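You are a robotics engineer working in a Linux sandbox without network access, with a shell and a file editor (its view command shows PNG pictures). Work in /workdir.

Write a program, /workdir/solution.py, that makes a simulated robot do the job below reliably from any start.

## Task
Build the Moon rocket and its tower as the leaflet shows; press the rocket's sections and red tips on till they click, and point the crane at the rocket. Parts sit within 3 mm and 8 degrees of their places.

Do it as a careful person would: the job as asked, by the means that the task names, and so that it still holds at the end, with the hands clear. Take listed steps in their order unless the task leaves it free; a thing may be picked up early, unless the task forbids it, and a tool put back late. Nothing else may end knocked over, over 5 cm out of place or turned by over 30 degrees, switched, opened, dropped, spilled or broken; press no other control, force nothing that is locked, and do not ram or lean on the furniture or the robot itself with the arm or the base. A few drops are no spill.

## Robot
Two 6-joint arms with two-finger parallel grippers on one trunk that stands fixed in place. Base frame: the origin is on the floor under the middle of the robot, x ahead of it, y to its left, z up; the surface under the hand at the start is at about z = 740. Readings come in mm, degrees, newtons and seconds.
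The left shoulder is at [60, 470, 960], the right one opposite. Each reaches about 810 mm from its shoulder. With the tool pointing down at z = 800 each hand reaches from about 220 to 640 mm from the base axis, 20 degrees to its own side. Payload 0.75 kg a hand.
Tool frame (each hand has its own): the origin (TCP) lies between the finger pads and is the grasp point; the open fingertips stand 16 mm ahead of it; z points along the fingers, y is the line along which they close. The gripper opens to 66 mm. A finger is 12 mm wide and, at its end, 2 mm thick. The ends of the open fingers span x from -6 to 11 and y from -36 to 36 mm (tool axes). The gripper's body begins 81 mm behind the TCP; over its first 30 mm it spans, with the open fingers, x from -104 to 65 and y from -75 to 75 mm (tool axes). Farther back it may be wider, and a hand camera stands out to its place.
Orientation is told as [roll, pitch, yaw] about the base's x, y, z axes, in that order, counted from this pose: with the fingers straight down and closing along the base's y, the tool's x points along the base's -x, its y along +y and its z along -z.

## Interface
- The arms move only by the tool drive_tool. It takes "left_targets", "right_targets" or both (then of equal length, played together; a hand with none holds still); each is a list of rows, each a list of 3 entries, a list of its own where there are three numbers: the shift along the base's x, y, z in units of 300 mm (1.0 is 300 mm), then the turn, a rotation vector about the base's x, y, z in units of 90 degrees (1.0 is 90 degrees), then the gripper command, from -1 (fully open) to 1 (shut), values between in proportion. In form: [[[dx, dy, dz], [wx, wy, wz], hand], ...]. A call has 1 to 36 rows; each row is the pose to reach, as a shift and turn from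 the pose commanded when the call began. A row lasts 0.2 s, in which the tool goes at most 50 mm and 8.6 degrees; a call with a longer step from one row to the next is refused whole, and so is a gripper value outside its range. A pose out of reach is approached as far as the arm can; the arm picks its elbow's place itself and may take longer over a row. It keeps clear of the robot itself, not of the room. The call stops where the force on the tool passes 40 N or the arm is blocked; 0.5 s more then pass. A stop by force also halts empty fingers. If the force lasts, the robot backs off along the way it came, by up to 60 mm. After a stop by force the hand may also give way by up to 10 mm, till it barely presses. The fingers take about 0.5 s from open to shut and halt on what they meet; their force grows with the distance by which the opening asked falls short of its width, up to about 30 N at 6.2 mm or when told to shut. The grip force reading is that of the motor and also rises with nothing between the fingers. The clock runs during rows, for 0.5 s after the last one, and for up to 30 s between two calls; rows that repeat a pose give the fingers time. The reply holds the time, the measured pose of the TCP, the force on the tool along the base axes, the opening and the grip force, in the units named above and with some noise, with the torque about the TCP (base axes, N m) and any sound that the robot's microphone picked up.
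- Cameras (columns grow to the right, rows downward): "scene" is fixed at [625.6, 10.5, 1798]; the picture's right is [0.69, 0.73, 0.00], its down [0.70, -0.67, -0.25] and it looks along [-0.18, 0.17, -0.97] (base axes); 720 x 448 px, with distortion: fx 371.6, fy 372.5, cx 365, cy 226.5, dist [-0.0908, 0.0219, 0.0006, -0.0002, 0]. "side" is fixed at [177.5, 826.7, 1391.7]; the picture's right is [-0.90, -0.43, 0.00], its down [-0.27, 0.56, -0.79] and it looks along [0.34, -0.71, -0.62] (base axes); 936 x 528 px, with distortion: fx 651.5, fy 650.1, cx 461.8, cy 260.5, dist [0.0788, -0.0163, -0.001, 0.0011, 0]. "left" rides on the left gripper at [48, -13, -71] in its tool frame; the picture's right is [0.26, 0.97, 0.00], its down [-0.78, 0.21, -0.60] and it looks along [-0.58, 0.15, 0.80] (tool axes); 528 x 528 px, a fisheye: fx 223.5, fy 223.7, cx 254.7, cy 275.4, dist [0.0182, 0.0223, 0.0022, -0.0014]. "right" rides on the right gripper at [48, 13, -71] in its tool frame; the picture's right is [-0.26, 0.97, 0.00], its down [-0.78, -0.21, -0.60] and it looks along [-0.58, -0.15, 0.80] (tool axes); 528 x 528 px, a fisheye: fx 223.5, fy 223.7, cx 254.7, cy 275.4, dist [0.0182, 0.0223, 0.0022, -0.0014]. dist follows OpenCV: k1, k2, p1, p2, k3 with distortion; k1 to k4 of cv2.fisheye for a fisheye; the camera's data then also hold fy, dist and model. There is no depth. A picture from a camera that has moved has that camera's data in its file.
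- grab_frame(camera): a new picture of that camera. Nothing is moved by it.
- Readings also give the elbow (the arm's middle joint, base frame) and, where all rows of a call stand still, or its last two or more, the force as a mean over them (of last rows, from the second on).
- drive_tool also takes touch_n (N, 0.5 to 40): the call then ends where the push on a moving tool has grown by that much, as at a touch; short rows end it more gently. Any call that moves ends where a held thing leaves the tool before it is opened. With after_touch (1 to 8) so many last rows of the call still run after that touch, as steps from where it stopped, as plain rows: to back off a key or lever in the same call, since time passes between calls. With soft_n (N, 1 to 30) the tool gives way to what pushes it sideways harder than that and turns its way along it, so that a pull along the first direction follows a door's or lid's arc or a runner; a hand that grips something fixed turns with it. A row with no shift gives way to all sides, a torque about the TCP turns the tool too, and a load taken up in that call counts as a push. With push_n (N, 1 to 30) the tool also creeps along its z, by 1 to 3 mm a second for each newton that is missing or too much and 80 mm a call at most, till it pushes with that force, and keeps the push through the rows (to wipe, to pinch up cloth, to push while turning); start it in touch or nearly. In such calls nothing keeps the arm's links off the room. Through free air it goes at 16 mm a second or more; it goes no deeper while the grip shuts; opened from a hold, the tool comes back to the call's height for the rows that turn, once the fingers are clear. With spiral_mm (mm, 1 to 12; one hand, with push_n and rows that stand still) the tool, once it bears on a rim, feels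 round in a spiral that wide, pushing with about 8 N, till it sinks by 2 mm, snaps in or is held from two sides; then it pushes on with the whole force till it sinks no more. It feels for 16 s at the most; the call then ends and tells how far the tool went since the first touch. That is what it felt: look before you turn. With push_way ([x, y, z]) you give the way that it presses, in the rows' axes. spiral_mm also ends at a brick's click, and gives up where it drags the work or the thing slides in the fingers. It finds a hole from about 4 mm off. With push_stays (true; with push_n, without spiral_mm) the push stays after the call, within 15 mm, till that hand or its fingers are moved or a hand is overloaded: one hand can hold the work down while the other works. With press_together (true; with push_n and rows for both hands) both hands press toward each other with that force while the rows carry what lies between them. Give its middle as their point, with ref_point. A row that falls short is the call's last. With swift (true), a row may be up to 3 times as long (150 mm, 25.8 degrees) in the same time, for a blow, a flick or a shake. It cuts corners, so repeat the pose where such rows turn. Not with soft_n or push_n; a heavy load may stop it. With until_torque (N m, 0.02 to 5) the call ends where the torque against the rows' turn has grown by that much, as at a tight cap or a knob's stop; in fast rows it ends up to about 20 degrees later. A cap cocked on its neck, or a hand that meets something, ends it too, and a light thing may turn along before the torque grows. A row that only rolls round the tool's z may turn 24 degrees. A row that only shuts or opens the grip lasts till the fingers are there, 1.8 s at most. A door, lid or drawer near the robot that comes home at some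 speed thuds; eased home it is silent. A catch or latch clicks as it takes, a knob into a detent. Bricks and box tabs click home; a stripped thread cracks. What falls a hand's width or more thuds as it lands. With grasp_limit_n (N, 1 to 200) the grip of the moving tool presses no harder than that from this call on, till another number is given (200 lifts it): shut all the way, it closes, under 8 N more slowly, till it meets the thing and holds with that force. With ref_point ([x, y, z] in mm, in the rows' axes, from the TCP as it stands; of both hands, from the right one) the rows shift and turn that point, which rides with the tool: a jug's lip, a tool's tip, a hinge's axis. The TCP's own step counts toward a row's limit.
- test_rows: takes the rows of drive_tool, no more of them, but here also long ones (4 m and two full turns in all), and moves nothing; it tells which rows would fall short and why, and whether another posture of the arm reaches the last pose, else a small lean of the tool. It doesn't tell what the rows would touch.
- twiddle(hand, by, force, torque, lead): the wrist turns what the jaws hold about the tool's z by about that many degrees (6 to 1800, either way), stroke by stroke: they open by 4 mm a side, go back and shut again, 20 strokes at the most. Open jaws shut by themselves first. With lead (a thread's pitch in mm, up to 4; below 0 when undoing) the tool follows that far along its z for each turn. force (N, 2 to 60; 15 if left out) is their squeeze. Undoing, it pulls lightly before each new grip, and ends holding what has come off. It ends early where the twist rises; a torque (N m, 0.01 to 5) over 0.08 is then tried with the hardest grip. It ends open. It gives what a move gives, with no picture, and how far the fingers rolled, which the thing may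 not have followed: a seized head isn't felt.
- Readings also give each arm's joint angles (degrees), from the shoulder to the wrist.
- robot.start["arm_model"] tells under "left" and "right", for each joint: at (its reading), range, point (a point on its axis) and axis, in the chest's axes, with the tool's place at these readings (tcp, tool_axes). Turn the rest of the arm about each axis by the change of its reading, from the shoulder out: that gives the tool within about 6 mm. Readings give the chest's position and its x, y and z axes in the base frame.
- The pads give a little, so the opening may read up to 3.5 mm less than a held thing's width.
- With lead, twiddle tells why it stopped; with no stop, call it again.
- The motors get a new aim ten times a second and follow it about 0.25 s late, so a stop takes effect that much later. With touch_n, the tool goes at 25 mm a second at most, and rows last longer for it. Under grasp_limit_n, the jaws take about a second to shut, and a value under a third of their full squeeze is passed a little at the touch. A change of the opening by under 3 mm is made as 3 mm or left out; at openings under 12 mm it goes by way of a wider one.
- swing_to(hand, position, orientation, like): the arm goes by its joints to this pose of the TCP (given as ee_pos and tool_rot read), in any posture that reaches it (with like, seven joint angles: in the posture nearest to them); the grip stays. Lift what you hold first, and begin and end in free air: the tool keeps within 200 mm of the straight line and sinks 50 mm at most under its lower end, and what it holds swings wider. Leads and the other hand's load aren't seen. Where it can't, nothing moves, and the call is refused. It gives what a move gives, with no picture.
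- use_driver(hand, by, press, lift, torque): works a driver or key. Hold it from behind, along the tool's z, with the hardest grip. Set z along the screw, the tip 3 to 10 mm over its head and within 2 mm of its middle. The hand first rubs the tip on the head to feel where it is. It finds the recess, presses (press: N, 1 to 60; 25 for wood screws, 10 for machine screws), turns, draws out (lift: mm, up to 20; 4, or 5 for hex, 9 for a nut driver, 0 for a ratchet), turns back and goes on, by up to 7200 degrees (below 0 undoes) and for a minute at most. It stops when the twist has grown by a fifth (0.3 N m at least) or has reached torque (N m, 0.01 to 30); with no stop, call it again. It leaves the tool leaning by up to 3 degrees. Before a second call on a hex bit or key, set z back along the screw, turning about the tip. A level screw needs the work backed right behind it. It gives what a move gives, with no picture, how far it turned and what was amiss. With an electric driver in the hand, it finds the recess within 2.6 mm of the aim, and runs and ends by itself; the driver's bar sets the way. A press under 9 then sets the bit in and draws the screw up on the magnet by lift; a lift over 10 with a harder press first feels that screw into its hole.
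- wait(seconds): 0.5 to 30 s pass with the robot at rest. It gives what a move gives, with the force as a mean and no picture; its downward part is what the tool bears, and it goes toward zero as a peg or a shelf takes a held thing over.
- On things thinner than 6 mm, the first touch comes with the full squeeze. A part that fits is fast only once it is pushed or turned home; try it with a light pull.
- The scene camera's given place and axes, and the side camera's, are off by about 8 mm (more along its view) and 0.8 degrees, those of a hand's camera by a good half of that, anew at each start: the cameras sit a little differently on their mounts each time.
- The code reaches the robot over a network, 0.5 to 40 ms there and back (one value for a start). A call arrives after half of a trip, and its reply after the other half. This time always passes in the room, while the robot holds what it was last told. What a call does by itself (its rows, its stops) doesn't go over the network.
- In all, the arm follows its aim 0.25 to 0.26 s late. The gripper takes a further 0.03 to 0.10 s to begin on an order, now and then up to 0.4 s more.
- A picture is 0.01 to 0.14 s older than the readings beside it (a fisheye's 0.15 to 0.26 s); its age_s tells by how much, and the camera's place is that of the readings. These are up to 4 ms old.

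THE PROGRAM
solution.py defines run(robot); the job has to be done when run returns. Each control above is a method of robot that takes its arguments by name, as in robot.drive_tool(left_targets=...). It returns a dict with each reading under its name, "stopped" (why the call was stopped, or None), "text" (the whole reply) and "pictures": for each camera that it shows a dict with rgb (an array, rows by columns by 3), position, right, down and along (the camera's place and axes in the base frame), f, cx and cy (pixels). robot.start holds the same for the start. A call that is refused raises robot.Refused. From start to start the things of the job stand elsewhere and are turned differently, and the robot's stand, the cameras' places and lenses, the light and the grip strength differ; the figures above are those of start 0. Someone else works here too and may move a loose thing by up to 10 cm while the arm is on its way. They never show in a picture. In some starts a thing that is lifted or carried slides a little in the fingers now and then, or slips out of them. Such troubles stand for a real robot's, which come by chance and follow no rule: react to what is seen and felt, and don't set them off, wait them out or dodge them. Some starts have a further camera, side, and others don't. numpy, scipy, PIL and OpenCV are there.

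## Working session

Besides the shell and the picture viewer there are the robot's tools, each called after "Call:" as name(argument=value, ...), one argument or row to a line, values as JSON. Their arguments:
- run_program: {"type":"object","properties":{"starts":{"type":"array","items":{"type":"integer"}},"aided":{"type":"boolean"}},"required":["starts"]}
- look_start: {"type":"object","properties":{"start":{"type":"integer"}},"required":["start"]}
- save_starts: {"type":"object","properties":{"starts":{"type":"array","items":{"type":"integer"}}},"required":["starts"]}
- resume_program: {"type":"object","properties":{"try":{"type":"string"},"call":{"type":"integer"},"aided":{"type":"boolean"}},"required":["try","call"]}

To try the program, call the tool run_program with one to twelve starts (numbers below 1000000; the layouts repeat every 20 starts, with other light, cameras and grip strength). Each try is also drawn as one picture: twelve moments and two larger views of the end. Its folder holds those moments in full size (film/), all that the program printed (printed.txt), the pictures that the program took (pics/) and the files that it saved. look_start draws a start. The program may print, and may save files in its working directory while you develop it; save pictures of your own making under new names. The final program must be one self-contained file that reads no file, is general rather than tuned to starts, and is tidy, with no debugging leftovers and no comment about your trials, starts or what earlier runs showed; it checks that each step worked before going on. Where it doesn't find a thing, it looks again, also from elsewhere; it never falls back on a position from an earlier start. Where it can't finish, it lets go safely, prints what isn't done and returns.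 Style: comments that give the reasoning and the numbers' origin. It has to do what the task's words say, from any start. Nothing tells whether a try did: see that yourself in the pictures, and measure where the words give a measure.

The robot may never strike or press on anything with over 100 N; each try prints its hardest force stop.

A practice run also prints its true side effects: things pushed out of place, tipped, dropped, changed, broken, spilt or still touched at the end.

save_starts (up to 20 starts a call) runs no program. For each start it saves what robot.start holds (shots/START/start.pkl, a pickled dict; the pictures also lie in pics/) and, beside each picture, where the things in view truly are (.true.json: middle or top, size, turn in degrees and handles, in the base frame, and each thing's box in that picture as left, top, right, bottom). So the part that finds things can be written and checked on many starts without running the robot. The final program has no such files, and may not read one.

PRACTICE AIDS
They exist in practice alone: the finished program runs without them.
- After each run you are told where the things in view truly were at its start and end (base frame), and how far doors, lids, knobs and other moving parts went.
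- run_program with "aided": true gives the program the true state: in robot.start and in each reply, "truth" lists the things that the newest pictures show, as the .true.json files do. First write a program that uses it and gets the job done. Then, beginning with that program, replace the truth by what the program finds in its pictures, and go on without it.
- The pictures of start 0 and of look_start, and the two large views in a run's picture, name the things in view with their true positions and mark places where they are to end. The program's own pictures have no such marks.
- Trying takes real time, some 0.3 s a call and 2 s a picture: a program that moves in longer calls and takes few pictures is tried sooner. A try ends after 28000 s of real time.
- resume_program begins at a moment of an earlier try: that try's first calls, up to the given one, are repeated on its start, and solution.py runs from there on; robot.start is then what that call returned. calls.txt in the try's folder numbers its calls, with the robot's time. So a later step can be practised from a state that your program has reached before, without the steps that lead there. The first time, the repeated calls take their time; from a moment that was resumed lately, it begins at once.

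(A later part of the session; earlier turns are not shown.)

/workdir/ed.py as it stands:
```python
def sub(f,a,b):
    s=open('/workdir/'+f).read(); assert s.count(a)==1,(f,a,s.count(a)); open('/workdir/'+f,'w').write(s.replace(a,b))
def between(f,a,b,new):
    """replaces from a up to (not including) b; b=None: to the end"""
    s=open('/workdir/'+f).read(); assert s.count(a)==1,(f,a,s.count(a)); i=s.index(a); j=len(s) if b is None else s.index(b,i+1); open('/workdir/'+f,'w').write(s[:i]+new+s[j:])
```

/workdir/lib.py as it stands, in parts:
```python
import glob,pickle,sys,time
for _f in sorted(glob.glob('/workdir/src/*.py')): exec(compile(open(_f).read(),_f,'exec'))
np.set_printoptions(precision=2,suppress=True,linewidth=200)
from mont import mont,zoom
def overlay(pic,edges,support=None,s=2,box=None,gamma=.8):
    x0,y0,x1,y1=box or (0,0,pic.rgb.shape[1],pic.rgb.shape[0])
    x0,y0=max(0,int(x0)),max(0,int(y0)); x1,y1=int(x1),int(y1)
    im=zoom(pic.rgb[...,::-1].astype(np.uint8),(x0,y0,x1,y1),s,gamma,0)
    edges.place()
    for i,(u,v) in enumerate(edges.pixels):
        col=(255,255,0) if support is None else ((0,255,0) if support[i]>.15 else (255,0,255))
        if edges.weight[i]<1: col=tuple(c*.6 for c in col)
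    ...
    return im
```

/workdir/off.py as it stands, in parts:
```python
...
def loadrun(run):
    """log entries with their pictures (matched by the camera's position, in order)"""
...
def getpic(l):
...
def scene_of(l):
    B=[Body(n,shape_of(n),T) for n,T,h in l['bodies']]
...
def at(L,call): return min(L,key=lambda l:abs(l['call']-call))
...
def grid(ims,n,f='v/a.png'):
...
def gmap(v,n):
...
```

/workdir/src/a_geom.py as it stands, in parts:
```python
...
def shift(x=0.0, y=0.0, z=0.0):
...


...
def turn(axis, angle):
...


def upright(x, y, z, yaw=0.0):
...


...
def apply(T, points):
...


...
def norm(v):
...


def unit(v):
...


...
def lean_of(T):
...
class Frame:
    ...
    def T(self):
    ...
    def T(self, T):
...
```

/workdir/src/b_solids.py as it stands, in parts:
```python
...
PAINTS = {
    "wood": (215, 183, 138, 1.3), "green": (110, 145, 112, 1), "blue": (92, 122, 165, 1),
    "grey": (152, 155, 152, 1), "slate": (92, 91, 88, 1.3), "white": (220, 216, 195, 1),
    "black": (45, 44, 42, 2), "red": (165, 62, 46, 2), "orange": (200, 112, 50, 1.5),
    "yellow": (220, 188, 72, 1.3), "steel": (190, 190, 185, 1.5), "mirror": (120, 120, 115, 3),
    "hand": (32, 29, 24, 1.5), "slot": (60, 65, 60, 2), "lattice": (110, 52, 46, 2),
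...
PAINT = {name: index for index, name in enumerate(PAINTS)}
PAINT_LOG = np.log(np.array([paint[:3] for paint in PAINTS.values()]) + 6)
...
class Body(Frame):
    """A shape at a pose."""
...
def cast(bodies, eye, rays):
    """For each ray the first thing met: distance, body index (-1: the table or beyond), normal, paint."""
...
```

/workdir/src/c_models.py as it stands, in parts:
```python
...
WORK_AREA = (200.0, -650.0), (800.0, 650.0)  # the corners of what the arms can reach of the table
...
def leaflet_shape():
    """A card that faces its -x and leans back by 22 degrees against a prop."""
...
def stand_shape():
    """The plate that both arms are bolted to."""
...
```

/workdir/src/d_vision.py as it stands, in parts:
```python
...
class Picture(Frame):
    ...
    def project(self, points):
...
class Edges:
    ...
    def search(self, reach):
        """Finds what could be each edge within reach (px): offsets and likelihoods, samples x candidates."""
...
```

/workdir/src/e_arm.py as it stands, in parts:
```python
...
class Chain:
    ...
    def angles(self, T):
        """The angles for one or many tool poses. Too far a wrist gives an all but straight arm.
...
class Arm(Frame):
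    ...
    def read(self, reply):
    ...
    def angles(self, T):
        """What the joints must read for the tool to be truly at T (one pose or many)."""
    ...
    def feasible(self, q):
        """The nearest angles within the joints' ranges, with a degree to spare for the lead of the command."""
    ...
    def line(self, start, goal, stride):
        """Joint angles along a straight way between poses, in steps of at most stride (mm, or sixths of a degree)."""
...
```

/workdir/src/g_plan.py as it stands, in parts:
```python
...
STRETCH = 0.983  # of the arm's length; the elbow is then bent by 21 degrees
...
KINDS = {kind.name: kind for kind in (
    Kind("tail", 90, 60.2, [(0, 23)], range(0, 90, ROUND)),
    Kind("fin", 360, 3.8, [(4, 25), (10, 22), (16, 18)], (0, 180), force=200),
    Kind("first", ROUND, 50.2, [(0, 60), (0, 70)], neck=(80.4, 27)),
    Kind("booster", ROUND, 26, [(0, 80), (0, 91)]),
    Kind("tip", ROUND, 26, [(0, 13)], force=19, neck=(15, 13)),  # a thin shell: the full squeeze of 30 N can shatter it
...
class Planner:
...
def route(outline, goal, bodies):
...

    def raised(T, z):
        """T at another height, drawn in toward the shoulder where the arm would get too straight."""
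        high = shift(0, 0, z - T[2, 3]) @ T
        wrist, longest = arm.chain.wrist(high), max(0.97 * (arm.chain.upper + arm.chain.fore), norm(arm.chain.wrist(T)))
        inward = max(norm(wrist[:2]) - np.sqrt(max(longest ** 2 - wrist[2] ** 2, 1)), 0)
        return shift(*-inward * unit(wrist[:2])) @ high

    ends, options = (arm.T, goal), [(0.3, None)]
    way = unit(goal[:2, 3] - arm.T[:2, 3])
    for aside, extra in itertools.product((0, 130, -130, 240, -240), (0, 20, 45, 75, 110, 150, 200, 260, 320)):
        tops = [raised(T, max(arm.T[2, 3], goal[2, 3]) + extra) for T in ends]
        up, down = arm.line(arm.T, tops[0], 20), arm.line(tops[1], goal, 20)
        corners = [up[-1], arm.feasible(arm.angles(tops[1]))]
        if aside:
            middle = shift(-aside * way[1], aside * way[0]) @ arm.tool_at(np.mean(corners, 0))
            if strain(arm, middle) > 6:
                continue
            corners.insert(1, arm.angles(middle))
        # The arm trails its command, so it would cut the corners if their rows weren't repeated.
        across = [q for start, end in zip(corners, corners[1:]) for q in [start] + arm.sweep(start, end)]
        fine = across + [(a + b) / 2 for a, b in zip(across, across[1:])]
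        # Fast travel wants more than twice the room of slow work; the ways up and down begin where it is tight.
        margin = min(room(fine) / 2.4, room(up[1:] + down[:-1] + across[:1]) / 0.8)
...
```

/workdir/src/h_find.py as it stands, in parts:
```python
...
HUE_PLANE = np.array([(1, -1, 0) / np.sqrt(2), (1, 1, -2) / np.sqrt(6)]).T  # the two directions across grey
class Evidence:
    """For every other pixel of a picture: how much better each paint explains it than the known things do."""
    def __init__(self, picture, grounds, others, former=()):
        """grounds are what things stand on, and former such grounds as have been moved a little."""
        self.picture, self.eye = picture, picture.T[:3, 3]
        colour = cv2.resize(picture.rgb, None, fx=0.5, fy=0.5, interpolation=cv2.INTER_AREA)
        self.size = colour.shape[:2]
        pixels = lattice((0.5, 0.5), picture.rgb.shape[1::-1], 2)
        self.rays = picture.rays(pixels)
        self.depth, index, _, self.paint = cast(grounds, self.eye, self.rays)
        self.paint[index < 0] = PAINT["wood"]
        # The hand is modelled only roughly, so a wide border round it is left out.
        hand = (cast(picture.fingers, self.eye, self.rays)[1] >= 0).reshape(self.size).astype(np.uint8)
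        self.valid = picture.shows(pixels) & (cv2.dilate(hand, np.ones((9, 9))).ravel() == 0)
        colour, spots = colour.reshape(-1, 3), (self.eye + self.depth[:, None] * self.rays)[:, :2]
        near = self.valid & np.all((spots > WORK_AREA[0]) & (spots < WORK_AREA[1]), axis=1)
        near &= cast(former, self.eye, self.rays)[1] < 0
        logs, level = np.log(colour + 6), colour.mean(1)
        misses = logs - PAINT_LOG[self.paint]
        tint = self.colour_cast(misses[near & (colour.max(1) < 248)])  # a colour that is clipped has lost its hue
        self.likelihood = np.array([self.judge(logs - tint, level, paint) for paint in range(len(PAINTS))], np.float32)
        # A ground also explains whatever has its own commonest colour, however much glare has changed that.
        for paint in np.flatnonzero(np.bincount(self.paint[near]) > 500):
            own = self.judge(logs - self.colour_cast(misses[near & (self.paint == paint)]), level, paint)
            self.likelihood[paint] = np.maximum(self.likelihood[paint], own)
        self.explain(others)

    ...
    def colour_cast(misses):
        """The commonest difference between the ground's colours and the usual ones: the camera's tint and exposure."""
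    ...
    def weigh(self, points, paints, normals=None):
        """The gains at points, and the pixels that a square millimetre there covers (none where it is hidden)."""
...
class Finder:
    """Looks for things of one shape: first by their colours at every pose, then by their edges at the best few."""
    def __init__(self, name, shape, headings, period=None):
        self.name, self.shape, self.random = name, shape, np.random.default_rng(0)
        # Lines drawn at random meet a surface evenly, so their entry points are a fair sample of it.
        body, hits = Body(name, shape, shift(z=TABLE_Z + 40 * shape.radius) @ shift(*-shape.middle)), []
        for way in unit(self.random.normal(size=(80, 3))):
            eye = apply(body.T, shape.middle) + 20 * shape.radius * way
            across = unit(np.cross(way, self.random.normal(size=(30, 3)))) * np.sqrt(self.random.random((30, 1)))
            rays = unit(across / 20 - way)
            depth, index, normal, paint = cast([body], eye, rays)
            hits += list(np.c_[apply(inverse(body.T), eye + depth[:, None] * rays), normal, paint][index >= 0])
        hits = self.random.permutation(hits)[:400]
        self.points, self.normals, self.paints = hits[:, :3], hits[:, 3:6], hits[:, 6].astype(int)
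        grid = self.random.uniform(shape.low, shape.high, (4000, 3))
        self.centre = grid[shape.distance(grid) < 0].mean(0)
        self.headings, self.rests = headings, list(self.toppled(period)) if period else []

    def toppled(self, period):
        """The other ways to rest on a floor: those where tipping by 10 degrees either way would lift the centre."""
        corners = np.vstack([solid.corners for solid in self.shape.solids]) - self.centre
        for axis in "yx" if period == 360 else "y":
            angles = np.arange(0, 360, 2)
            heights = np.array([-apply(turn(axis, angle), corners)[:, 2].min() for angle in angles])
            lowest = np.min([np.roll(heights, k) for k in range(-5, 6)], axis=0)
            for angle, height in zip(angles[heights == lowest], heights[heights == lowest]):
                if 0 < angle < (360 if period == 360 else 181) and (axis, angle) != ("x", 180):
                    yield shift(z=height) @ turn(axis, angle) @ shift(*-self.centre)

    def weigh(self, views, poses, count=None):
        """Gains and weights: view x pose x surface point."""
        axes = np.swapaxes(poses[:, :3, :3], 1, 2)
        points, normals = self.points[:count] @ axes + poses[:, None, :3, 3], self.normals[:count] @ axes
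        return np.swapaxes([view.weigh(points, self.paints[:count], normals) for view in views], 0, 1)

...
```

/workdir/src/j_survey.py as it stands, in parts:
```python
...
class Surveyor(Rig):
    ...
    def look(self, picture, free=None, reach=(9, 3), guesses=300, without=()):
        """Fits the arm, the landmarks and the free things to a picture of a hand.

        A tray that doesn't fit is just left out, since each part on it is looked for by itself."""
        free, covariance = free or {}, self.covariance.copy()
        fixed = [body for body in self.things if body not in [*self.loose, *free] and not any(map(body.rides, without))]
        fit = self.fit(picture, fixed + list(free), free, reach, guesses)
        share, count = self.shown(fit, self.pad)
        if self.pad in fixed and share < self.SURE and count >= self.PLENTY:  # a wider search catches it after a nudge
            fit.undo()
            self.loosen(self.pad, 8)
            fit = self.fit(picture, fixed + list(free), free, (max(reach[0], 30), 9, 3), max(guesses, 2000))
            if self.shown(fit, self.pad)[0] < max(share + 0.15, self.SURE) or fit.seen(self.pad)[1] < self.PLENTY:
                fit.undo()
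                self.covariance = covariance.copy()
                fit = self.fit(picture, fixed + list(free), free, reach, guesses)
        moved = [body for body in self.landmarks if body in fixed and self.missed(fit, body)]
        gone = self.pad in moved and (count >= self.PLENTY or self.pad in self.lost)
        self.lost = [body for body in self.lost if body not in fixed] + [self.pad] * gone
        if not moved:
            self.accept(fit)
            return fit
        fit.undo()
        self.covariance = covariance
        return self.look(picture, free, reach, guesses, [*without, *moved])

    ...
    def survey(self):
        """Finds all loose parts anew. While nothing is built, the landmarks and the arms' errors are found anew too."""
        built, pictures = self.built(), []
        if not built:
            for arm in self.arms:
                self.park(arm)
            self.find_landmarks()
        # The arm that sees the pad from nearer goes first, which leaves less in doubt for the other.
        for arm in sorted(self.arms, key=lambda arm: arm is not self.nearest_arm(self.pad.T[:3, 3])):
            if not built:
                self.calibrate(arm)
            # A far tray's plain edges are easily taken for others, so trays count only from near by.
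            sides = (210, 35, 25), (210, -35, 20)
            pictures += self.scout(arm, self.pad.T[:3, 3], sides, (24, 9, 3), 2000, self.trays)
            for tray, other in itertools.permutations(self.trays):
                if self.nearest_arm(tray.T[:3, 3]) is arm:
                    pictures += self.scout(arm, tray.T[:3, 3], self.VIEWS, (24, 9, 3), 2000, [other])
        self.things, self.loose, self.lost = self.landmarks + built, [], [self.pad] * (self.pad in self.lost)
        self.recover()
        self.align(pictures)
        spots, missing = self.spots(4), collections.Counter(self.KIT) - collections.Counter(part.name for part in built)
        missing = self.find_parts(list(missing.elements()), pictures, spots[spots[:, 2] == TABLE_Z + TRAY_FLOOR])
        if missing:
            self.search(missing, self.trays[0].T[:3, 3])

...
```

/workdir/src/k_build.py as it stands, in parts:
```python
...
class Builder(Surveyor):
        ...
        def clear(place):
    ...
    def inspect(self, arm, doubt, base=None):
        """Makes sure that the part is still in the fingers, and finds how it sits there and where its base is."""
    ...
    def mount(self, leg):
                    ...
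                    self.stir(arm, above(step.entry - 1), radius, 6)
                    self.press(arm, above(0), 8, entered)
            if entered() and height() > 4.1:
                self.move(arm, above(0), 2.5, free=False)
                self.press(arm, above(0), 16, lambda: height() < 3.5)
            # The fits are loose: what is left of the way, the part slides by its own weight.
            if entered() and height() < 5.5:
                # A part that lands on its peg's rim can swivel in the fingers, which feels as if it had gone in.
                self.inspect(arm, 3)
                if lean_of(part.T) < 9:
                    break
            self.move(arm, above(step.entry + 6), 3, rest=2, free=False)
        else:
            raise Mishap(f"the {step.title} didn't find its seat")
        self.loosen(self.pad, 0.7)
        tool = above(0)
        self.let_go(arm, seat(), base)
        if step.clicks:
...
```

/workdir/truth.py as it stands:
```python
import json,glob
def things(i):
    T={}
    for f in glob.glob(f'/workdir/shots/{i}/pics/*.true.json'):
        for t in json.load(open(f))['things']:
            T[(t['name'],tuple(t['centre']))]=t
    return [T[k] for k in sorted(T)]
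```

View /workdir/v/a.png

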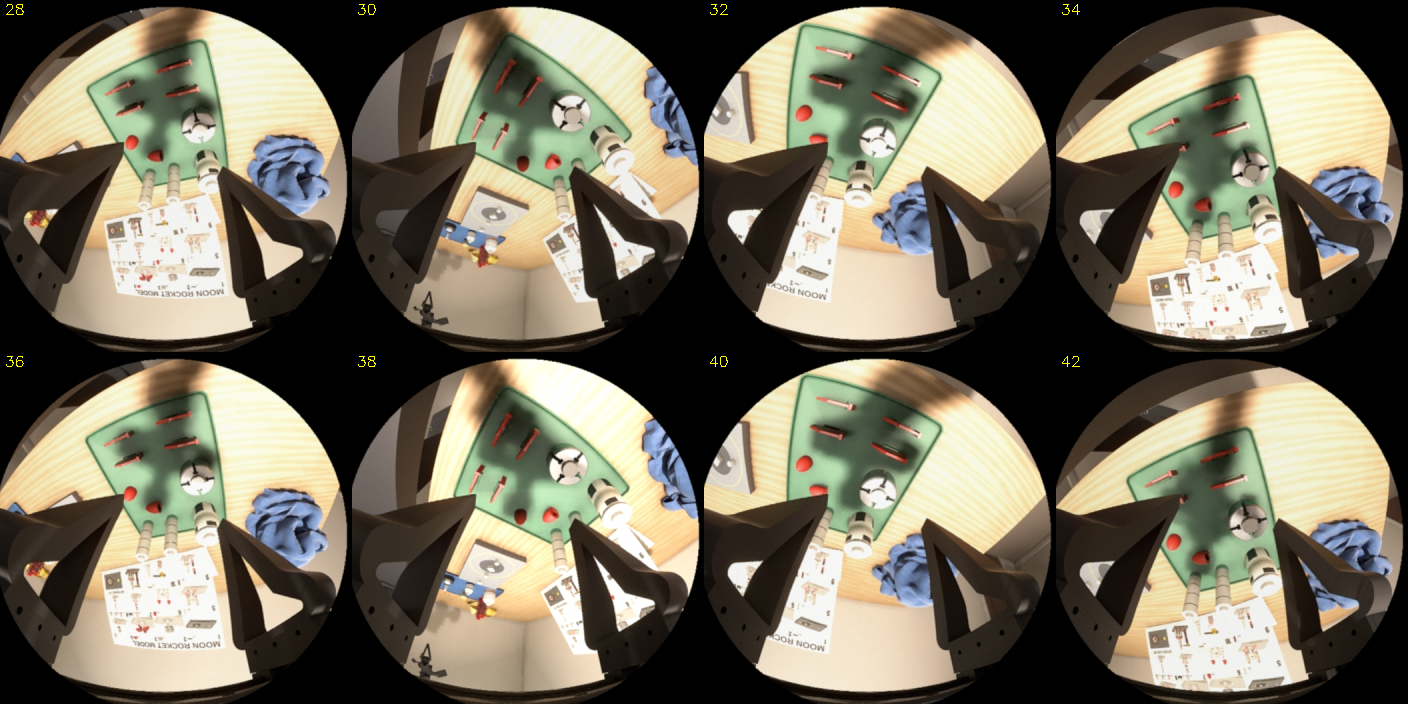

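```bash
cd /workdir && export OMP_NUM_THREADS=1 && cat tparts.py; sed -n 40,70p rs.py; python - <<'EOF'
from off import *
L=loadrun('038_start83'); ims=[]
stand=Body('stand',stand_shape(),np.eye(4)); leaf=Body('leaflet',leaflet_shape(),upright(630,92,740,3))
for c in (28,34):
    l=at(L,c); p=getpic(l); B,F=scene_of(l); p.fingers=F
    v=Evidence(p,B[:3],[stand,leaf])
    ims+=[cv2.imread(l['file']),cv2.resize(gmap(v,'white')*v.valid.reshape(v.size)[...,None].astype(np.uint8),(528,528),interpolation=0)]
    for z in (10,30,50,70,90):
        u=p.project(np.array([478-8,230,744.+z])); print(c,z,u,p.rgb[int(u[1]),int(u[0])],list(PAINTS)[v.paint[int(u[1]/2)*264+int(u[0]/2)]],v.likelihood[[PAINT[k] for k in('white','wood','green')],int(u[1]/2)*264+int(u[0]/2)])
grid([cv2.resize(i[140:440,100:400],(400,400)) for i in ims],4)
EOF
```

```text
from off import *
from truth import things
KEY={'tail section':'tail','red tail fin':'fin','first stage':'first','strap-on booster':'booster','black interstage ring':'ring','second stage':'second','third stage':'third','silver capsule':'capsule','tower section':'tower','yellow crane':'crane'}
FI={n:Finder(n,k.shape,range(0,k.period,15),k.period) for n,k in KINDS.items()}
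ORDER='first second tail tower tower booster booster ring third crane tip tip fin fin fin fin capsule escape'.split()
ims=[]
for run in sys.argv[1:]:
    L=loadrun(run); i=int(run.split('start')[1])%20; TT=things(i); t=time.time()
    G=scene_of(L[7])[0][:3]; V=[]
    for l in L[:8]:
        p=getpic(l); p.fingers=scene_of(l)[1]
        Fit([p],G,G,{p:spread(3,3,3,.6,.6,.6)},None,(9,3),200); V.append(p)
    Fit(V,G,G,{**{p:spread(2,2,2,.4,.4,.4) for p in V},**{g:spread(3,3,0,0,0,1) for g in G[1:]}},None,(5,3,3)); V=[Evidence(p,G,[]) for p in V]
    s=lattice(*WORK_AREA,4); h,m=floor_under(G[1:],s); spots=np.c_[s,h][h>741]; B=[]; out=[]
    for n in ORDER:
        b,sh=FI[n].find(V,spots,G+B)
        if b is None: out+=[n+' NONE']; continue
        B.append(b); [v.explain([b]) for v in V]
        tr=[x for x in TT if KEY.get(x['name'])==n]; c=apply(b.T,b.shape.middle)
        e=min(tr,key=lambda x:norm(c-x['centre'])) if tr else None
        out+=['%s %.2f l%.0f'%(n,sh,lean_of(b.T))+(' e%.0f'%norm((c-e['centre'])[:2])+('/%.0f'%wrap(yaw_of(b.T)-e['yaw'],KINDS[n].period) if KINDS[n].period>15 else '') if e else '')]
    print(run,'%.0fs'%(time.time()-t),' | '.join(out))
    for v in (V[2],V[6]): ims.append(cv2.resize(overlay(v.picture,Edges(v.picture,G+B,B),None,2,(70,0,470,330)),(400,330),interpolation=cv2.INTER_AREA))
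grid(ims[0::2]+ims[1::2],len(ims)//2)
    if b: b.share=sh
    FOUND.append((f.name,sh)); return b,sh
Finder.find=find
NAMES={'first':'first','second':'second','tail':'tail','tower':'tower','booster':'booster','ring':'ring','third':'third','crane':'crane','fin':'fin','capsule':'capsule'}
def main(run):
    global FOUND; FOUND=[]
    t=time.process_time(); r=Fake(run); b=S(r); b.missing=[]; b.shares=[]
    try: b.survey()
    except Mishap as e: print('MISHAP',e)
    TT=truth.things(r.n); out=[]; errs=[]
    for p in b.loose:
        c=[x for x in TT if p.name in x['name'] and not (p.name=='tower' and ('crane' in x['name'] or 'escape' in x['name']))]
        m=apply(p.T,p.shape.middle if p.name!='crane' else (24.7,0,15))
        e=min([(norm(m[:2]-x['centre'][:2]),tuple(m[:2]-x['centre'][:2])) for x in c])[1] if c else None
        if e is not None: errs.append(e)
        p.e=e
    mean=np.median(errs,0) if errs else 0
    for p in b.loose:
        bad=p.e is not None and norm(np.array(p.e)-mean)>9
        out.append('%s%02.0f%s%s'%(p.name[:3],100*p.share,'L' if lies(p) else '','(BAD %.0f)'%norm(np.array(p.e)-mean) if bad else ''))
    sh=lambda k:'%s %.2f/%.2f'%(k,np.min([s for n,s in b.shares if n==k] or [0]),np.mean([s for n,s in b.shares if n==k] or [0]))
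    print(run,sh('p'),sh('g'),sh('b'),'off',np.round(mean,1),'cpu %.0f'%(time.process_time()-t),'\n   ',*out,'MISSING %s'%[(n,round(s,2)) for n,s in FOUND if n in b.missing and s<b.FOUND] if b.missing else '',flush=True)
    return b
ALL='016_start21 016_start22 016_start23 016_start25 028_start26 028_start27 028_start43 028_start45 032_start48 032_start49 032_start50 032_start51 033_start60 033_start64 033_start70 033_start72'.split()
if __name__=='__main__':
    A=[a for a in sys.argv[1:] if a!='-v']
    for run in (ALL[::2] if A==['a'] else ALL[1::2] if A==['b'] else [r for r in ALL if r[-2:] in A] or A): main(run)
28 10 [259.34 251.3 ] [167. 156. 130.] green [-3.67  4.95  1.68]
28 30 [258.98 260.3 ] [187. 176. 146.] green [-4.06  5.14  1.09]
28 50 [258.58 270.16] [192. 178. 148.] green [-5.31  5.01  0.41]
28 70 [258.13 280.99] [211. 195. 164.] wood [-1.57  5.16  0.74]
28 90 [257.63 292.88] [217. 199. 168.] wood [-1.77  5.05  0.36]
34 10 [249.88 324.42] [145. 141. 115.] green [4.58 4.81 2.23]
34 30 [250.35 334.58] [163. 148. 122.] green [4.28 4.7  0.14]
34 50 [250.89 345.88] [203. 186. 156.] green [ 5.06  5.03 -0.14]
34 70 [251.5  358.46] [209. 189. 158.] wood [ 4.96  4.9  -0.31]
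34 90 [252.19 372.46] [214. 192. 161.] wood [ 5.08  4.95 -0.4 ]
```

View /workdir/v/a.png

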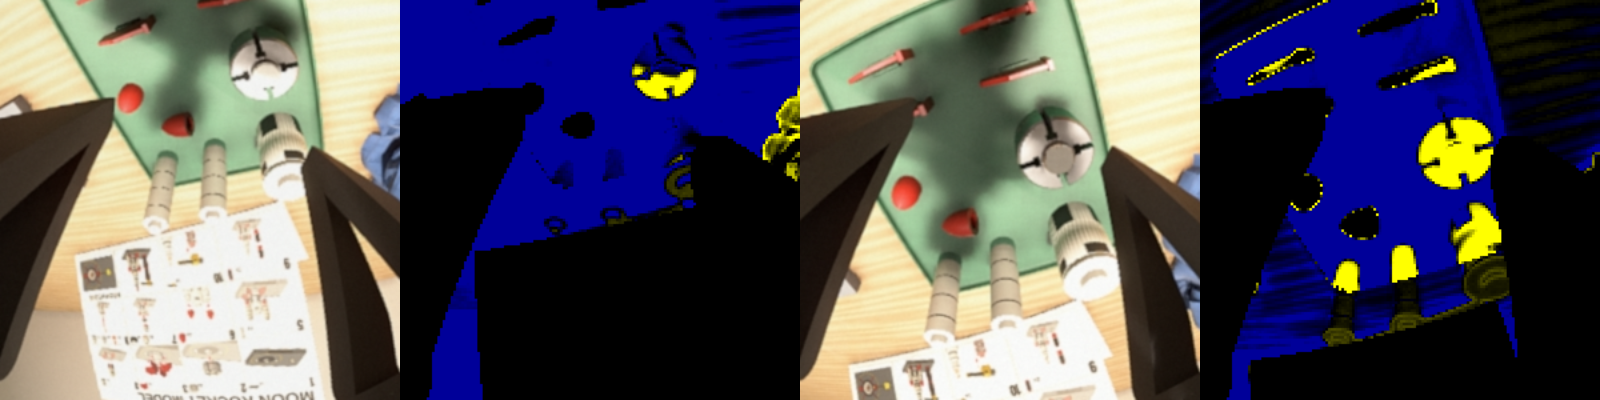

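```bash
cd /workdir && export OMP_NUM_THREADS=1 && cat > t.py <<'EOF'
from off import *
import re
stand=Body('stand',stand_shape(),np.eye(4))
cc=Evidence.colour_cast; OUT=[]
def spy(m): t=cc(m); OUT.append((t,len(m))); return t
Evidence.colour_cast=staticmethod(spy)
def f(t): return '(%5.2f %5.2f|%5.2f)'%(*(t@HUE_PLANE),t.mean())
for run in sys.argv[1:]:
    L=loadrun(run); m=re.search(r'leaflet \S+ \[\s*(\S+)\.\s+(\S+)\.\s+\S+ yaw (\S+)',open(f'runs/{run}/log.txt').read()); leaf=Body('leaflet',leaflet_shape(),upright(float(m[1]),float(m[2]),740,float(m[3])))
    print(run)
    for l in L[:12]:
        p=getpic(l); B,F=scene_of(l); p.fingers=F; OUT.clear()
        v=Evidence(p,B[:3],[stand,leaf]); print('  ',l['call'],l['hand'],*['%s/%d'%(f(t),n) for t,n in OUT])
EOF
python t.py 038_start83 038_start86
```

```text
038_start83
   9 right ( 0.01  0.01| 0.06)/20650 (-0.02 -0.02| 0.02)/13265 (-0.00  0.01| 0.05)/1330 ( 0.04  0.05| 0.18)/5041
   11 right ( 0.02  0.03| 0.07)/25636 (-0.02 -0.03| 0.06)/12698 (-0.02  0.01| 0.11)/1821 ( 0.06  0.06|-0.17)/5361 ( 0.04  0.04| 0.24)/4806 ( 0.04  0.04| 0.39)/760
   13 right ( 0.06  0.08|-0.02)/23537 ( 0.04  0.05|-0.09)/14645 ( 0.10  0.13| 0.17)/8103 ( 0.04  0.04| 0.33)/819
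   15 right ( 0.06  0.08|-0.04)/23796 ( 0.05  0.07|-0.16)/11759 ( 0.09  0.12| 0.10)/9869 ( 0.04  0.04| 0.26)/1781
   17 right ( 0.06  0.08|-0.06)/23805 ( 0.04  0.05|-0.16)/12631 ( 0.11  0.15| 0.12)/9327 ( 0.04  0.04| 0.25)/1118
   19 right ( 0.06  0.08|-0.09)/23626 ( 0.04  0.06|-0.13)/14719 ( 0.10  0.13| 0.10)/8860
   24 left ( 0.01  0.02| 0.11)/23460 (-0.05 -0.06| 0.12)/13057 ( 0.00  0.02| 0.23)/3986 ( 0.03  0.05| 0.05)/2091 ( 0.04  0.05| 0.20)/3409 ( 0.04  0.05| 0.32)/757
   26 left ( 0.01  0.02| 0.04)/19830 (-0.03 -0.02| 0.11)/14093 ( 0.03  0.04| 0.02)/1693 ( 0.04  0.05| 0.06)/3202 ( 0.04  0.05|-0.04)/685
   28 left (-0.09 -0.13| 0.22)/23185 (-0.09 -0.13| 0.23)/15253 ( 0.06  0.02| 0.19)/7927
   30 left ( 0.01  0.00| 0.15)/23109 (-0.08 -0.11| 0.19)/12731 ( 0.06  0.02| 0.16)/8716 ( 0.04  0.06| 0.31)/803
   32 left (-0.07 -0.09| 0.21)/20462 (-0.09 -0.13| 0.25)/13523 ( 0.06  0.03| 0.12)/9390 ( 0.04  0.06| 0.33)/601
   34 left ( 0.04  0.02| 0.09)/14973 (-0.09 -0.12| 0.24)/15447 ( 0.07  0.03| 0.09)/8383
038_start86
   9 left (-0.07 -0.10|-0.01)/23466 (-0.06 -0.09| 0.01)/10609 (-0.12 -0.13| 0.03)/4892 (-0.08 -0.09|-0.04)/2119 (-0.06 -0.09|-0.08)/5149 (-0.07 -0.10| 0.29)/503
   11 left (-0.06 -0.08|-0.11)/21530 (-0.05 -0.07|-0.12)/13749 (-0.10 -0.13|-0.05)/931 (-0.08 -0.10|-0.15)/1666 (-0.06 -0.09|-0.13)/4265 (-0.08 -0.10|-0.01)/748
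   13 left (-0.07 -0.11| 0.01)/23599 (-0.07 -0.11| 0.02)/14134 (-0.05 -0.13|-0.09)/7777 (-0.05 -0.08| 0.15)/1245
   15 left (-0.06 -0.11| 0.07)/24725 (-0.07 -0.10| 0.08)/15066 (-0.05 -0.13| 0.02)/8909 (-0.05 -0.06| 0.25)/525
   17 left (-0.06 -0.11| 0.07)/23129 (-0.07 -0.10| 0.10)/13047 (-0.06 -0.13|-0.06)/9490 (-0.05 -0.07| 0.24)/680
   19 left (-0.06 -0.10| 0.04)/25105 (-0.06 -0.09| 0.07)/16488 (-0.05 -0.13|-0.12)/8666
   24 right (-0.01 -0.03| 0.20)/12006 (-0.03 -0.05| 0.17)/13668 (-0.08 -0.07| 0.17)/1313 ( 0.03  0.04| 0.15)/1115 (-0.01 -0.01| 0.37)/2803 (-0.02 -0.03| 0.47)/603
   26 right (-0.01 -0.01| 0.16)/16337 (-0.03 -0.05| 0.17)/13560 (-0.08 -0.07| 0.18)/1373 ( 0.00  0.01| 0.09)/6056 (-0.01 -0.02| 0.37)/3116
   28 right ( 0.01  0.02| 0.11)/17937 (-0.02 -0.02| 0.09)/17145 ( 0.05  0.08| 0.30)/8197
   30 right ( 0.01  0.02|-0.00)/24159 (-0.00 -0.00|-0.04)/14831 ( 0.04  0.06| 0.15)/9746
   32 right ( 0.01  0.02| 0.11)/20707 (-0.02 -0.02| 0.08)/14219 (-0.07 -0.07| 0.19)/674 ( 0.05  0.08| 0.25)/9277 (-0.00 -0.01| 0.39)/858
   34 right ( 0.01  0.02| 0.05)/22992 (-0.01 -0.01| 0.05)/19959 ( 0.05  0.07| 0.22)/8742
```

```bash
cd /workdir && export OMP_NUM_THREADS=1 && python - <<'EOF'
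from off import *
for n,k in KINDS.items():
    f=Finder(n,k.shape,range(0,k.period,15),k.period); print(n,['%.0f(h%.0f)'%(lean_of(r),apply(r,f.centre)[2]) for r in f.rests], 'up %.0f'%f.centre[2])
EOF
cat > t.py <<'EOF'
from off import *
import re
stand=Body('stand',stand_shape(),np.eye(4))
def f(t): return '(%5.2f %5.2f|%5.2f)'%(*(t@HUE_PLANE),t.mean())
cc=Evidence.colour_cast
for run in sys.argv[1:]:
    L=loadrun(run); m=re.search(r'leaflet \S+ \[\s*(\S+)\.\s+(\S+)\.\s+\S+ yaw (\S+)',open(f'runs/{run}/log.txt').read()); leaf=Body('leaflet',leaflet_shape(),upright(float(m[1]),float(m[2]),740,float(m[3])))
    R={'left':[],'right':[]}; G={'left':[],'right':[]}
    for l in L[:12]:
        p=getpic(l); B,F=scene_of(l); p.fingers=F
        v=Evidence(p,B[:3],[]); 
        colour = cv2.resize(p.rgb, None, fx=0.5, fy=0.5, interpolation=cv2.INTER_AREA).reshape(-1,3); spots=(v.eye + v.depth[:, None] * v.rays)[:, :2]
        near=v.valid & np.all((spots > WORK_AREA[0]) & (spots < WORK_AREA[1]), axis=1); miss=np.log(colour+6)-PAINT_LOG[v.paint]
        free=cast([leaf],v.eye,v.rays)[1]<0
        R[l['hand']].append([cc(miss[m])@HUE_PLANE for m in (near&(colour.max(1)<248),near&free&(colour.max(1)<248),near&free&(colour.max(1)<225),near&free&(colour.max(1)<200),near&free&(colour.max(1)<248)&(v.paint!=PAINT['wood']))])
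        g=near&(v.paint==PAINT['grey'])
        if g.sum()>500: G[l['hand']].append(cc(miss[g])@HUE_PLANE)
    for h in R:
        if G[h]: print(run,h[0],'grey',np.median(G[h],0),'rms/max off',*['%.3f/%.3f'%(np.sqrt((e**2).mean()),e.max()) for e in norm(np.array(R[h])-np.median(G[h],0)).T])
EOF
python t.py 038_start83 038_start86 038_start89 038_start90 038_start91 038_start92 037_start80 037_start81 037_start82 037_start85 037_start87 036_start76 036_start77 036_start78
```

```text
tail ['90(h30)', '180(h25)'] up 18
fin ['144(h20)', '180(h18)', '90(h23)', '90(h4)', '90(h4)'] up 15
first ['90(h25)', '180(h48)'] up 42
booster ['90(h13)', '180(h56)'] up 51
tip ['102(h12)'] up 13
ring ['90(h25)', '180(h16)'] up 10
second ['90(h25)', '180(h38)'] up 28
third ['90(h17)', '180(h28)'] up 20
capsule ['90(h12)', '118(h13)', '180(h21)'] up 13
escape ['96(h7)'] up 12
tower ['90(h13)', '180(h59)'] up 53
crane ['180(h12)', '90(h34)', '90(h13)', '90(h13)'] up 17
038_start83 l grey [0.04 0.06] rms/max off 0.123/0.221 0.119/0.214 0.028/0.037 0.027/0.034 0.030/0.039
038_start83 r grey [0.04 0.04] rms/max off 0.041/0.049 0.041/0.049 0.048/0.060 0.073/0.105 0.084/0.119
038_start86 l grey [-0.05 -0.08] rms/max off 0.026/0.032 0.025/0.032 0.025/0.032 0.034/0.044 0.039/0.046
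038_start86 r grey [-0.01 -0.01] rms/max off 0.031/0.042 0.031/0.042 0.042/0.055 0.059/0.087 0.082/0.104
038_start89 l grey [-0.02 -0.04] rms/max off 0.034/0.046 0.034/0.046 0.038/0.048 0.038/0.050 0.039/0.049
038_start89 r grey [-0.01 -0.02] rms/max off 0.031/0.042 0.031/0.042 0.046/0.060 0.054/0.074 0.086/0.114
038_start90 l grey [0.02 0.01] rms/max off 0.013/0.017 0.013/0.017 0.024/0.030 0.030/0.036 0.032/0.038
038_start90 r grey [ 0.01 -0.  ] rms/max off 0.032/0.042 0.032/0.042 0.038/0.049 0.053/0.084 0.082/0.110
038_start91 l grey [-0.01 -0.01] rms/max off 0.019/0.025 0.019/0.025 0.024/0.030 0.026/0.032 0.029/0.035
038_start91 r grey [-0.01  0.01] rms/max off 0.035/0.042 0.035/0.042 0.041/0.060 0.061/0.095 0.079/0.109
038_start92 l grey [-0.02 -0.03] rms/max off 0.030/0.037 0.029/0.036 0.028/0.035 0.030/0.036 0.032/0.039
038_start92 r grey [ 0.   -0.01] rms/max off 0.027/0.042 0.027/0.042 0.049/0.074 0.053/0.065 0.089/0.115
037_start80 l grey [ 0.02 -0.  ] rms/max off 0.040/0.065 0.040/0.065 0.032/0.059 0.032/0.050 0.029/0.036
037_start80 r grey [ 0.01 -0.01] rms/max off 0.040/0.048 0.040/0.048 0.071/0.130 0.038/0.048 0.082/0.104
037_start81 l grey [-0.06 -0.09] rms/max off 0.034/0.053 0.034/0.052 0.026/0.035 0.032/0.041 0.037/0.048
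037_start81 r grey [-0.03 -0.05] rms/max off 0.022/0.032 0.022/0.031 0.019/0.026 0.023/0.031 0.068/0.096
037_start82 l grey [-0.01 -0.05] rms/max off 0.035/0.048 0.034/0.047 0.037/0.050 0.042/0.049 0.044/0.054
037_start82 r grey [-0.02 -0.07] rms/max off 0.021/0.029 0.021/0.029 0.025/0.034 0.026/0.037 0.078/0.105
037_start85 l grey [-0.   -0.03] rms/max off 0.063/0.116 0.062/0.115 0.030/0.034 0.023/0.033 0.030/0.035
037_start85 r grey [ 0. -0.] rms/max off 0.036/0.064 0.036/0.063 0.036/0.063 0.052/0.074 0.075/0.106
037_start87 l grey [-0.01 -0.01] rms/max off 0.039/0.045 0.039/0.045 0.042/0.052 0.041/0.056 0.042/0.049
037_start87 r grey [ 0.01 -0.01] rms/max off 0.056/0.105 0.055/0.102 0.102/0.202 0.104/0.200 0.069/0.085
036_start76 l grey [0.03 0.04] rms/max off 0.022/0.030 0.022/0.030 0.026/0.031 0.025/0.031 0.028/0.034
036_start76 r grey [0.03 0.03] rms/max off 0.056/0.077 0.057/0.078 0.049/0.067 0.028/0.043 0.099/0.137
036_start77 l grey [-0.   -0.01] rms/max off 0.018/0.031 0.018/0.031 0.017/0.023 0.023/0.029 0.027/0.032
036_start77 r grey [0.01 0.03] rms/max off 0.036/0.045 0.036/0.045 0.043/0.053 0.051/0.071 0.070/0.100
036_start78 l grey [0.01 0.04] rms/max off 0.031/0.039 0.031/0.039 0.031/0.038 0.029/0.037 0.032/0.039
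036_start78 r grey [0.04 0.07] rms/max off 0.041/0.077 0.041/0.077 0.073/0.105 0.090/0.116 0.089/0.115
```

```bash
cd /workdir && export OMP_NUM_THREADS=1 && cat > t.py <<'EOF'
from off import *
import re
cc=Evidence.colour_cast; ALL=collections.defaultdict(list)
for run in sys.argv[1:]:
    L=loadrun(run); G=collections.defaultdict(list)
    if len(L)<14: continue
    B=scene_of(L[14])[0]
    for l in L[:12]:
        p=getpic(l); B0,F=scene_of(l); p.fingers=F
        v=Evidence(p,B0[:3],B[3:]); 
        colour = cv2.resize(p.rgb, None, fx=0.5, fy=0.5, interpolation=cv2.INTER_AREA).reshape(-1,3); spots=(v.eye + v.depth[:, None] * v.rays)[:, :2]
        near=v.valid & np.all((spots > WORK_AREA[0]) & (spots < WORK_AREA[1]), axis=1)&(colour.max(1)<248); miss=np.log(colour+6)-PAINT_LOG[v.paint]
        for n in 'grey green blue wood white red'.split():
            g=near&(v.paint==PAINT[n])
            if g.sum()>300: t=cc(miss[g]); G[l['hand'],n].append(np.r_[t@HUE_PLANE,t.mean()])
    for h,n in G:
        if (h,'grey') in G: ALL[n].append(np.median(G[h,n],0)-np.median(G[h,'grey'],0))
for n,a in ALL.items(): print(n,len(a),np.median(a,0).round(3),np.std(a,0).round(3))
EOF
python t.py $(ls runs | grep -E "^03[5-8]"); cat tscene.py | head -30
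```

```text
grey 38 [0. 0. 0.] [0. 0. 0.]
green 38 [-0.03 -0.05 -0.14] [0.04 0.01 0.07]
blue 38 [ 0.01  0.03 -0.19] [0.04 0.05 0.07]
wood 38 [-0.   -0.   -0.33] [0.02 0.04 0.13]
white 38 [-0.01 -0.03 -0.43] [0.01 0.03 0.09]
red 32 [-0.24 -0.22 -0.09] [0.15 0.09 0.18]
from off import *
from truth import things
ims=[]
FI={'leaflet':Finder('leaflet',leaflet_shape(),range(-45,46,15)),'green':Finder('green',tray_shape('green'),range(-90,90,15)),'blue':Finder('blue',tray_shape('blue'),range(-90,90,15)),'pad':Finder('pad',pad_shape(),range(0,360,15))}
for f in glob.glob('runs/012*/pics/00[67]_scene.png')+[glob.glob(f'shots/{i}/pics/*scene.png')[0] for i in (1,3,4,6,7,8,9,12,13)]:
    i=int(f.split('/')[1].split('start')[-1])%20
    p=load(f); t=time.time(); B=[Body('stand',stand_shape(),np.eye(4))]; v=Evidence(p,[],B); out=[]
    for n,f in FI.items():
        s=lattice((500,-400),(900,400),12) if n=='leaflet' else lattice(*WORK_AREA,12)
        b,sh=f.find([v],np.c_[s,np.full(len(s),TABLE_Z)],B)
        if b is None: out+=[n,None]; continue
        B.append(b); v.explain([b]); out+=[n,b.T[:2,3].round(),round(yaw_of(b.T)),round(sh,2)]
    tr=[x for x in things(i) if 'pad' in x['name']]
    print(i,*out,'| err',(B[-1].T[:2,3]-tr[0]['centre'][:2]).round(),round(wrap(yaw_of(B[-1].T)-tr[0]['yaw'])))
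    E=Edges(p,B,B); ims.append(cv2.resize(overlay(p,E,None,1),(400,249),interpolation=cv2.INTER_AREA))
grid(ims,3)
```

```bash
cd /workdir && export OMP_NUM_THREADS=1 && cat > t.py <<'EOF'
from off import *
cc=Evidence.colour_cast; ROWS=[]
for run in sys.argv[1:]:
    L=loadrun(run)
    if len(L)<14: continue
    R={'left':[],'right':[]}; G={'left':[],'right':[]}
    for l in L[:12]:
        p=getpic(l); B,F=scene_of(l); p.fingers=F
        v=Evidence(p,B[:3],[]); 
        colour = cv2.resize(p.rgb, None, fx=0.5, fy=0.5, interpolation=cv2.INTER_AREA).reshape(-1,3); spots=(v.eye + v.depth[:, None] * v.rays)[:, :2]
        near=v.valid & np.all((spots > WORK_AREA[0]) & (spots < WORK_AREA[1]), axis=1); miss=np.log(colour+6)-PAINT_LOG[v.paint]
        wood=v.paint==PAINT['wood']; ok=near&(colour.max(1)<248)
        a,b,c=cc(miss[ok])@HUE_PLANE,cc(miss[ok&~wood])@HUE_PLANE,cc(miss[ok&wood])@HUE_PLANE
        R[l['hand']].append((np.median(colour[near&wood].max(1)),a,b,c))
        g=near&(v.paint==PAINT['grey'])
        if g.sum()>500: G[l['hand']].append(cc(miss[g])@HUE_PLANE)
    for h in R:
        for lv,a,b,c in R[h] if G[h] else (): g=np.median(G[h],0); ROWS.append((lv,norm(a-g),norm(b-g),norm(c-g),norm((a+b)/2-g),norm((c+b)/2-g)))
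R=np.array(ROWS)
for lo,hi in ((0,150),(150,190),(190,220),(220,235),(235,245),(245,256)):
    m=(R[:,0]>=lo)&(R[:,0]<hi)
    if m.any(): print(lo,hi,m.sum(),*['%.3f/%.3f'%(np.sqrt((e**2).mean()),e.max()) for e in R[m,1:].T])
EOF
python t.py $(ls runs | grep -E "^03[2-8]")
```

```text
150 190 20 0.032/0.045 0.083/0.112 0.019/0.030 0.056/0.068 0.047/0.058
190 220 77 0.030/0.064 0.076/0.135 0.042/0.174 0.050/0.080 0.045/0.099
220 235 72 0.038/0.129 0.072/0.122 0.044/0.158 0.052/0.084 0.048/0.094
235 245 45 0.053/0.221 0.046/0.111 0.087/0.229 0.042/0.118 0.054/0.122
245 256 110 0.045/0.201 0.049/0.137 0.101/0.222 0.044/0.110 0.060/0.122
```

```bash
cd /workdir && export OMP_NUM_THREADS=1 && python - <<'EOF'
from ed import sub,between
H,G,J,K='src/h_find.py','src/g_plan.py','src/j_survey.py','src/k_build.py'
sub(H,'''        tint = self.colour_cast(misses[near & (colour.max(1) < 248)])  # a colour that is clipped has lost its hue
''','''        # A colour that is clipped has lost its hue, and a table that is mostly near to that is bleached all over.
        telling, table = near & (colour.max(1) < 248), near & (index < 0)
        if (table & (colour.max(1) > 235)).sum() > table.sum() / 2 and (telling & ~table).sum() > 500:
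            telling &= ~table
        tint = self.colour_cast(misses[telling])
''')
sub(H,'''        """The other ways to rest on a floor: those where tipping by 10 degrees either way would lift the centre."""
''','''        """The other ways to rest on a floor: those where tipping by 10 degrees either way would lift the centre.

        What falls over doesn't end up balanced with its centre twice as high as it could be."""
''')
between(H,'''        for axis in "yx" if period == 360 else "y":''','''    def weigh(self, views, poses''','''        angles, rests = np.arange(0, 360, 2), []
        for axis in "yx" if period == 360 else "y":
            heights = np.array([-apply(turn(axis, angle), corners)[:, 2].min() for angle in angles])
            lowest = np.min([np.roll(heights, k) for k in range(-5, 6)], axis=0)
            for angle, height in zip(angles[heights == lowest], heights[heights == lowest]):
                if 0 < angle < (360 if period == 360 else 181) and (axis, angle) != ("x", 180):
                    rests.append((height, shift(z=height) @ turn(axis, angle) @ shift(*-self.centre)))
        return [rest for height, rest in rests if height < 1.5 * min(height for height, _ in rests)]

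''')
sub(H,'twice as high as it could be','half as high again as it could be')
sub(H,'list(self.toppled(period))','self.toppled(period)')
sub(J,'''[self.pad] * gone''','''([self.pad] if gone else [])''')
sub(J,'''[], [self.pad] * (self.pad in self.lost)''','''[], [self.pad] if self.pad in self.lost else []''')
between(G,'''    def raised(T, z):''','''        if aside:
''','''    def column(T, top):
        """Poses from T up to a height, drawn in toward the shoulder where the arm would get too straight."""
        longest = max(STRETCH * (arm.chain.upper + arm.chain.fore), norm(arm.chain.wrist(T)))
        for rise in np.linspace(0, top - T[2, 3], 2 + int((top - T[2, 3]) / 40)):
            wrist = arm.chain.wrist(T) + (0, 0, rise)
            inward = max(norm(wrist[:2]) - np.sqrt(max(longest ** 2 - wrist[2] ** 2, 1)), 0)
            yield shift(*-inward * unit(wrist[:2]), rise) @ T

    def through(poses):
        return [q for start, end in zip(poses, poses[1:]) for q in arm.line(start, end, 20)]

    way, options = unit(goal[:2, 3] - arm.T[:2, 3]), [(0.3, None)]
    for aside, extra in itertools.product((0, 130, -130, 240, -240), (0, 20, 45, 75, 110, 150, 200, 260, 320)):
        rising, landing = (list(column(T, max(arm.T[2, 3], goal[2, 3]) + extra)) for T in (arm.T, goal))
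        up, down = through(rising), through(landing[::-1])
        corners = [up[-1], arm.feasible(arm.angles(landing[-1]))]
''')
sub(K,'''                self.inspect(arm, 3)
                if lean''','''                with contextlib.suppress(Mishap):  # a white part before a white one may show too few edges to tell
                    self.inspect(arm, 3)
                if lean''')
EOF
grep -nE "\] \* \(|\] \* [a-z]" src/*.py | cut -c1-170; python - <<'EOF'
from off import *
for n,k in KINDS.items():
    f=Finder(n,k.shape,range(0,k.period,15),k.period); print(n,['%.0f(h%.0f)'%(lean_of(r),apply(r,f.centre)[2]) for r in f.rests], 'up %.0f'%f.centre[2])
EOF
```

```text
src/a_geom.py:45:    return pose(axes=rotation(np.eye(3)["xyz".index(axis)] * np.radians(angle)))
src/b_solids.py:74:        normal = np.c_[unit(eye[:2] + depth[:, None] * rays[:, :2]), np.full(len(rays), -self.slope)]
src/d_vision.py:37:            x, y = (x * scale + 2 * k[2] * x * y + k[3] * (r2 + 2 * x * x),
src/d_vision.py:38:                    y * scale + 2 * k[3] * x * y + k[2] * (r2 + 2 * y * y))
src/d_vision.py:99:        self.normal = self.along[:, ::-1] * (-1, 1)
src/d_vision.py:103:        self.doubt = np.array([body.shape.doubt for body in self.bodies])[self.owner] * abs(rate)
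src/d_vision.py:122:            smooth = ((p[2] * q[2]).sum(1) > 0.85) & (abs(p[0] - q[0]) < 0.08 * p[0])
src/d_vision.py:145:        line = self.pixels[:, None] + offsets[:, None] * self.normal[:, None]
src/e_arm.py:26:        heading = at[0] * model["axis"][0][2]
src/e_arm.py:34:            return rotation(np.eye(3)[axis] * angle)
src/e_arm.py:39:        wrist = elbow + fore[:, 0] * self.fore
src/e_arm.py:42:        tool = pose(wrist + hand[:, 0] * self.hand, np.c_[-hand[:, 2], hand[:, 1], hand[:, 0]])
src/f_rig.py:73:        poses, start = poses + poses[-1:] * rest, arm.T
src/h_find.py:21:        colour, spots = colour.reshape(-1, 3), (self.eye + self.depth[:, None] * self.rays)[:, :2]
src/h_find.py:54:        a, b, c = (own[i] * own[j] + tint[:, i] * tint[:, j] + noise * (i == j) for i, j in ((0, 0), (0, 1), (1, 1)))
src/h_find.py:73:        at = cell[..., 1] * self.size[1] + cell[..., 0]
src/h_find.py:91:            hits += list(np.c_[apply(inverse(body.T), eye + depth[:, None] * rays), normal, paint][index >= 0])
src/h_find.py:140:                    cos = ((rivals[:, :3, :3] * rivals[0, :3, :3]).sum((1, 2)) - 1) / 2
src/k_build.py:97:        for angle in range(30, 360, 30) if lies(part) else [180] * (part.name == "fin"):
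src/k_build.py:219:        spots += [self.origin] * (part.name != "fin")  # a fin might miss its narrow holder
tail ['90(h30)', '180(h25)'] up 18
fin ['90(h4)', '90(h4)'] up 15
first ['90(h25)'] up 42
booster ['90(h13)'] up 51
tip ['102(h12)'] up 13
ring ['180(h16)'] up 10
second ['90(h25)'] up 28
third ['90(h17)'] up 20
capsule ['90(h12)', '118(h13)'] up 13
escape ['96(h7)'] up 12
tower ['90(h13)'] up 53
crane ['180(h12)', '90(h13)', '90(h13)'] up 17
```

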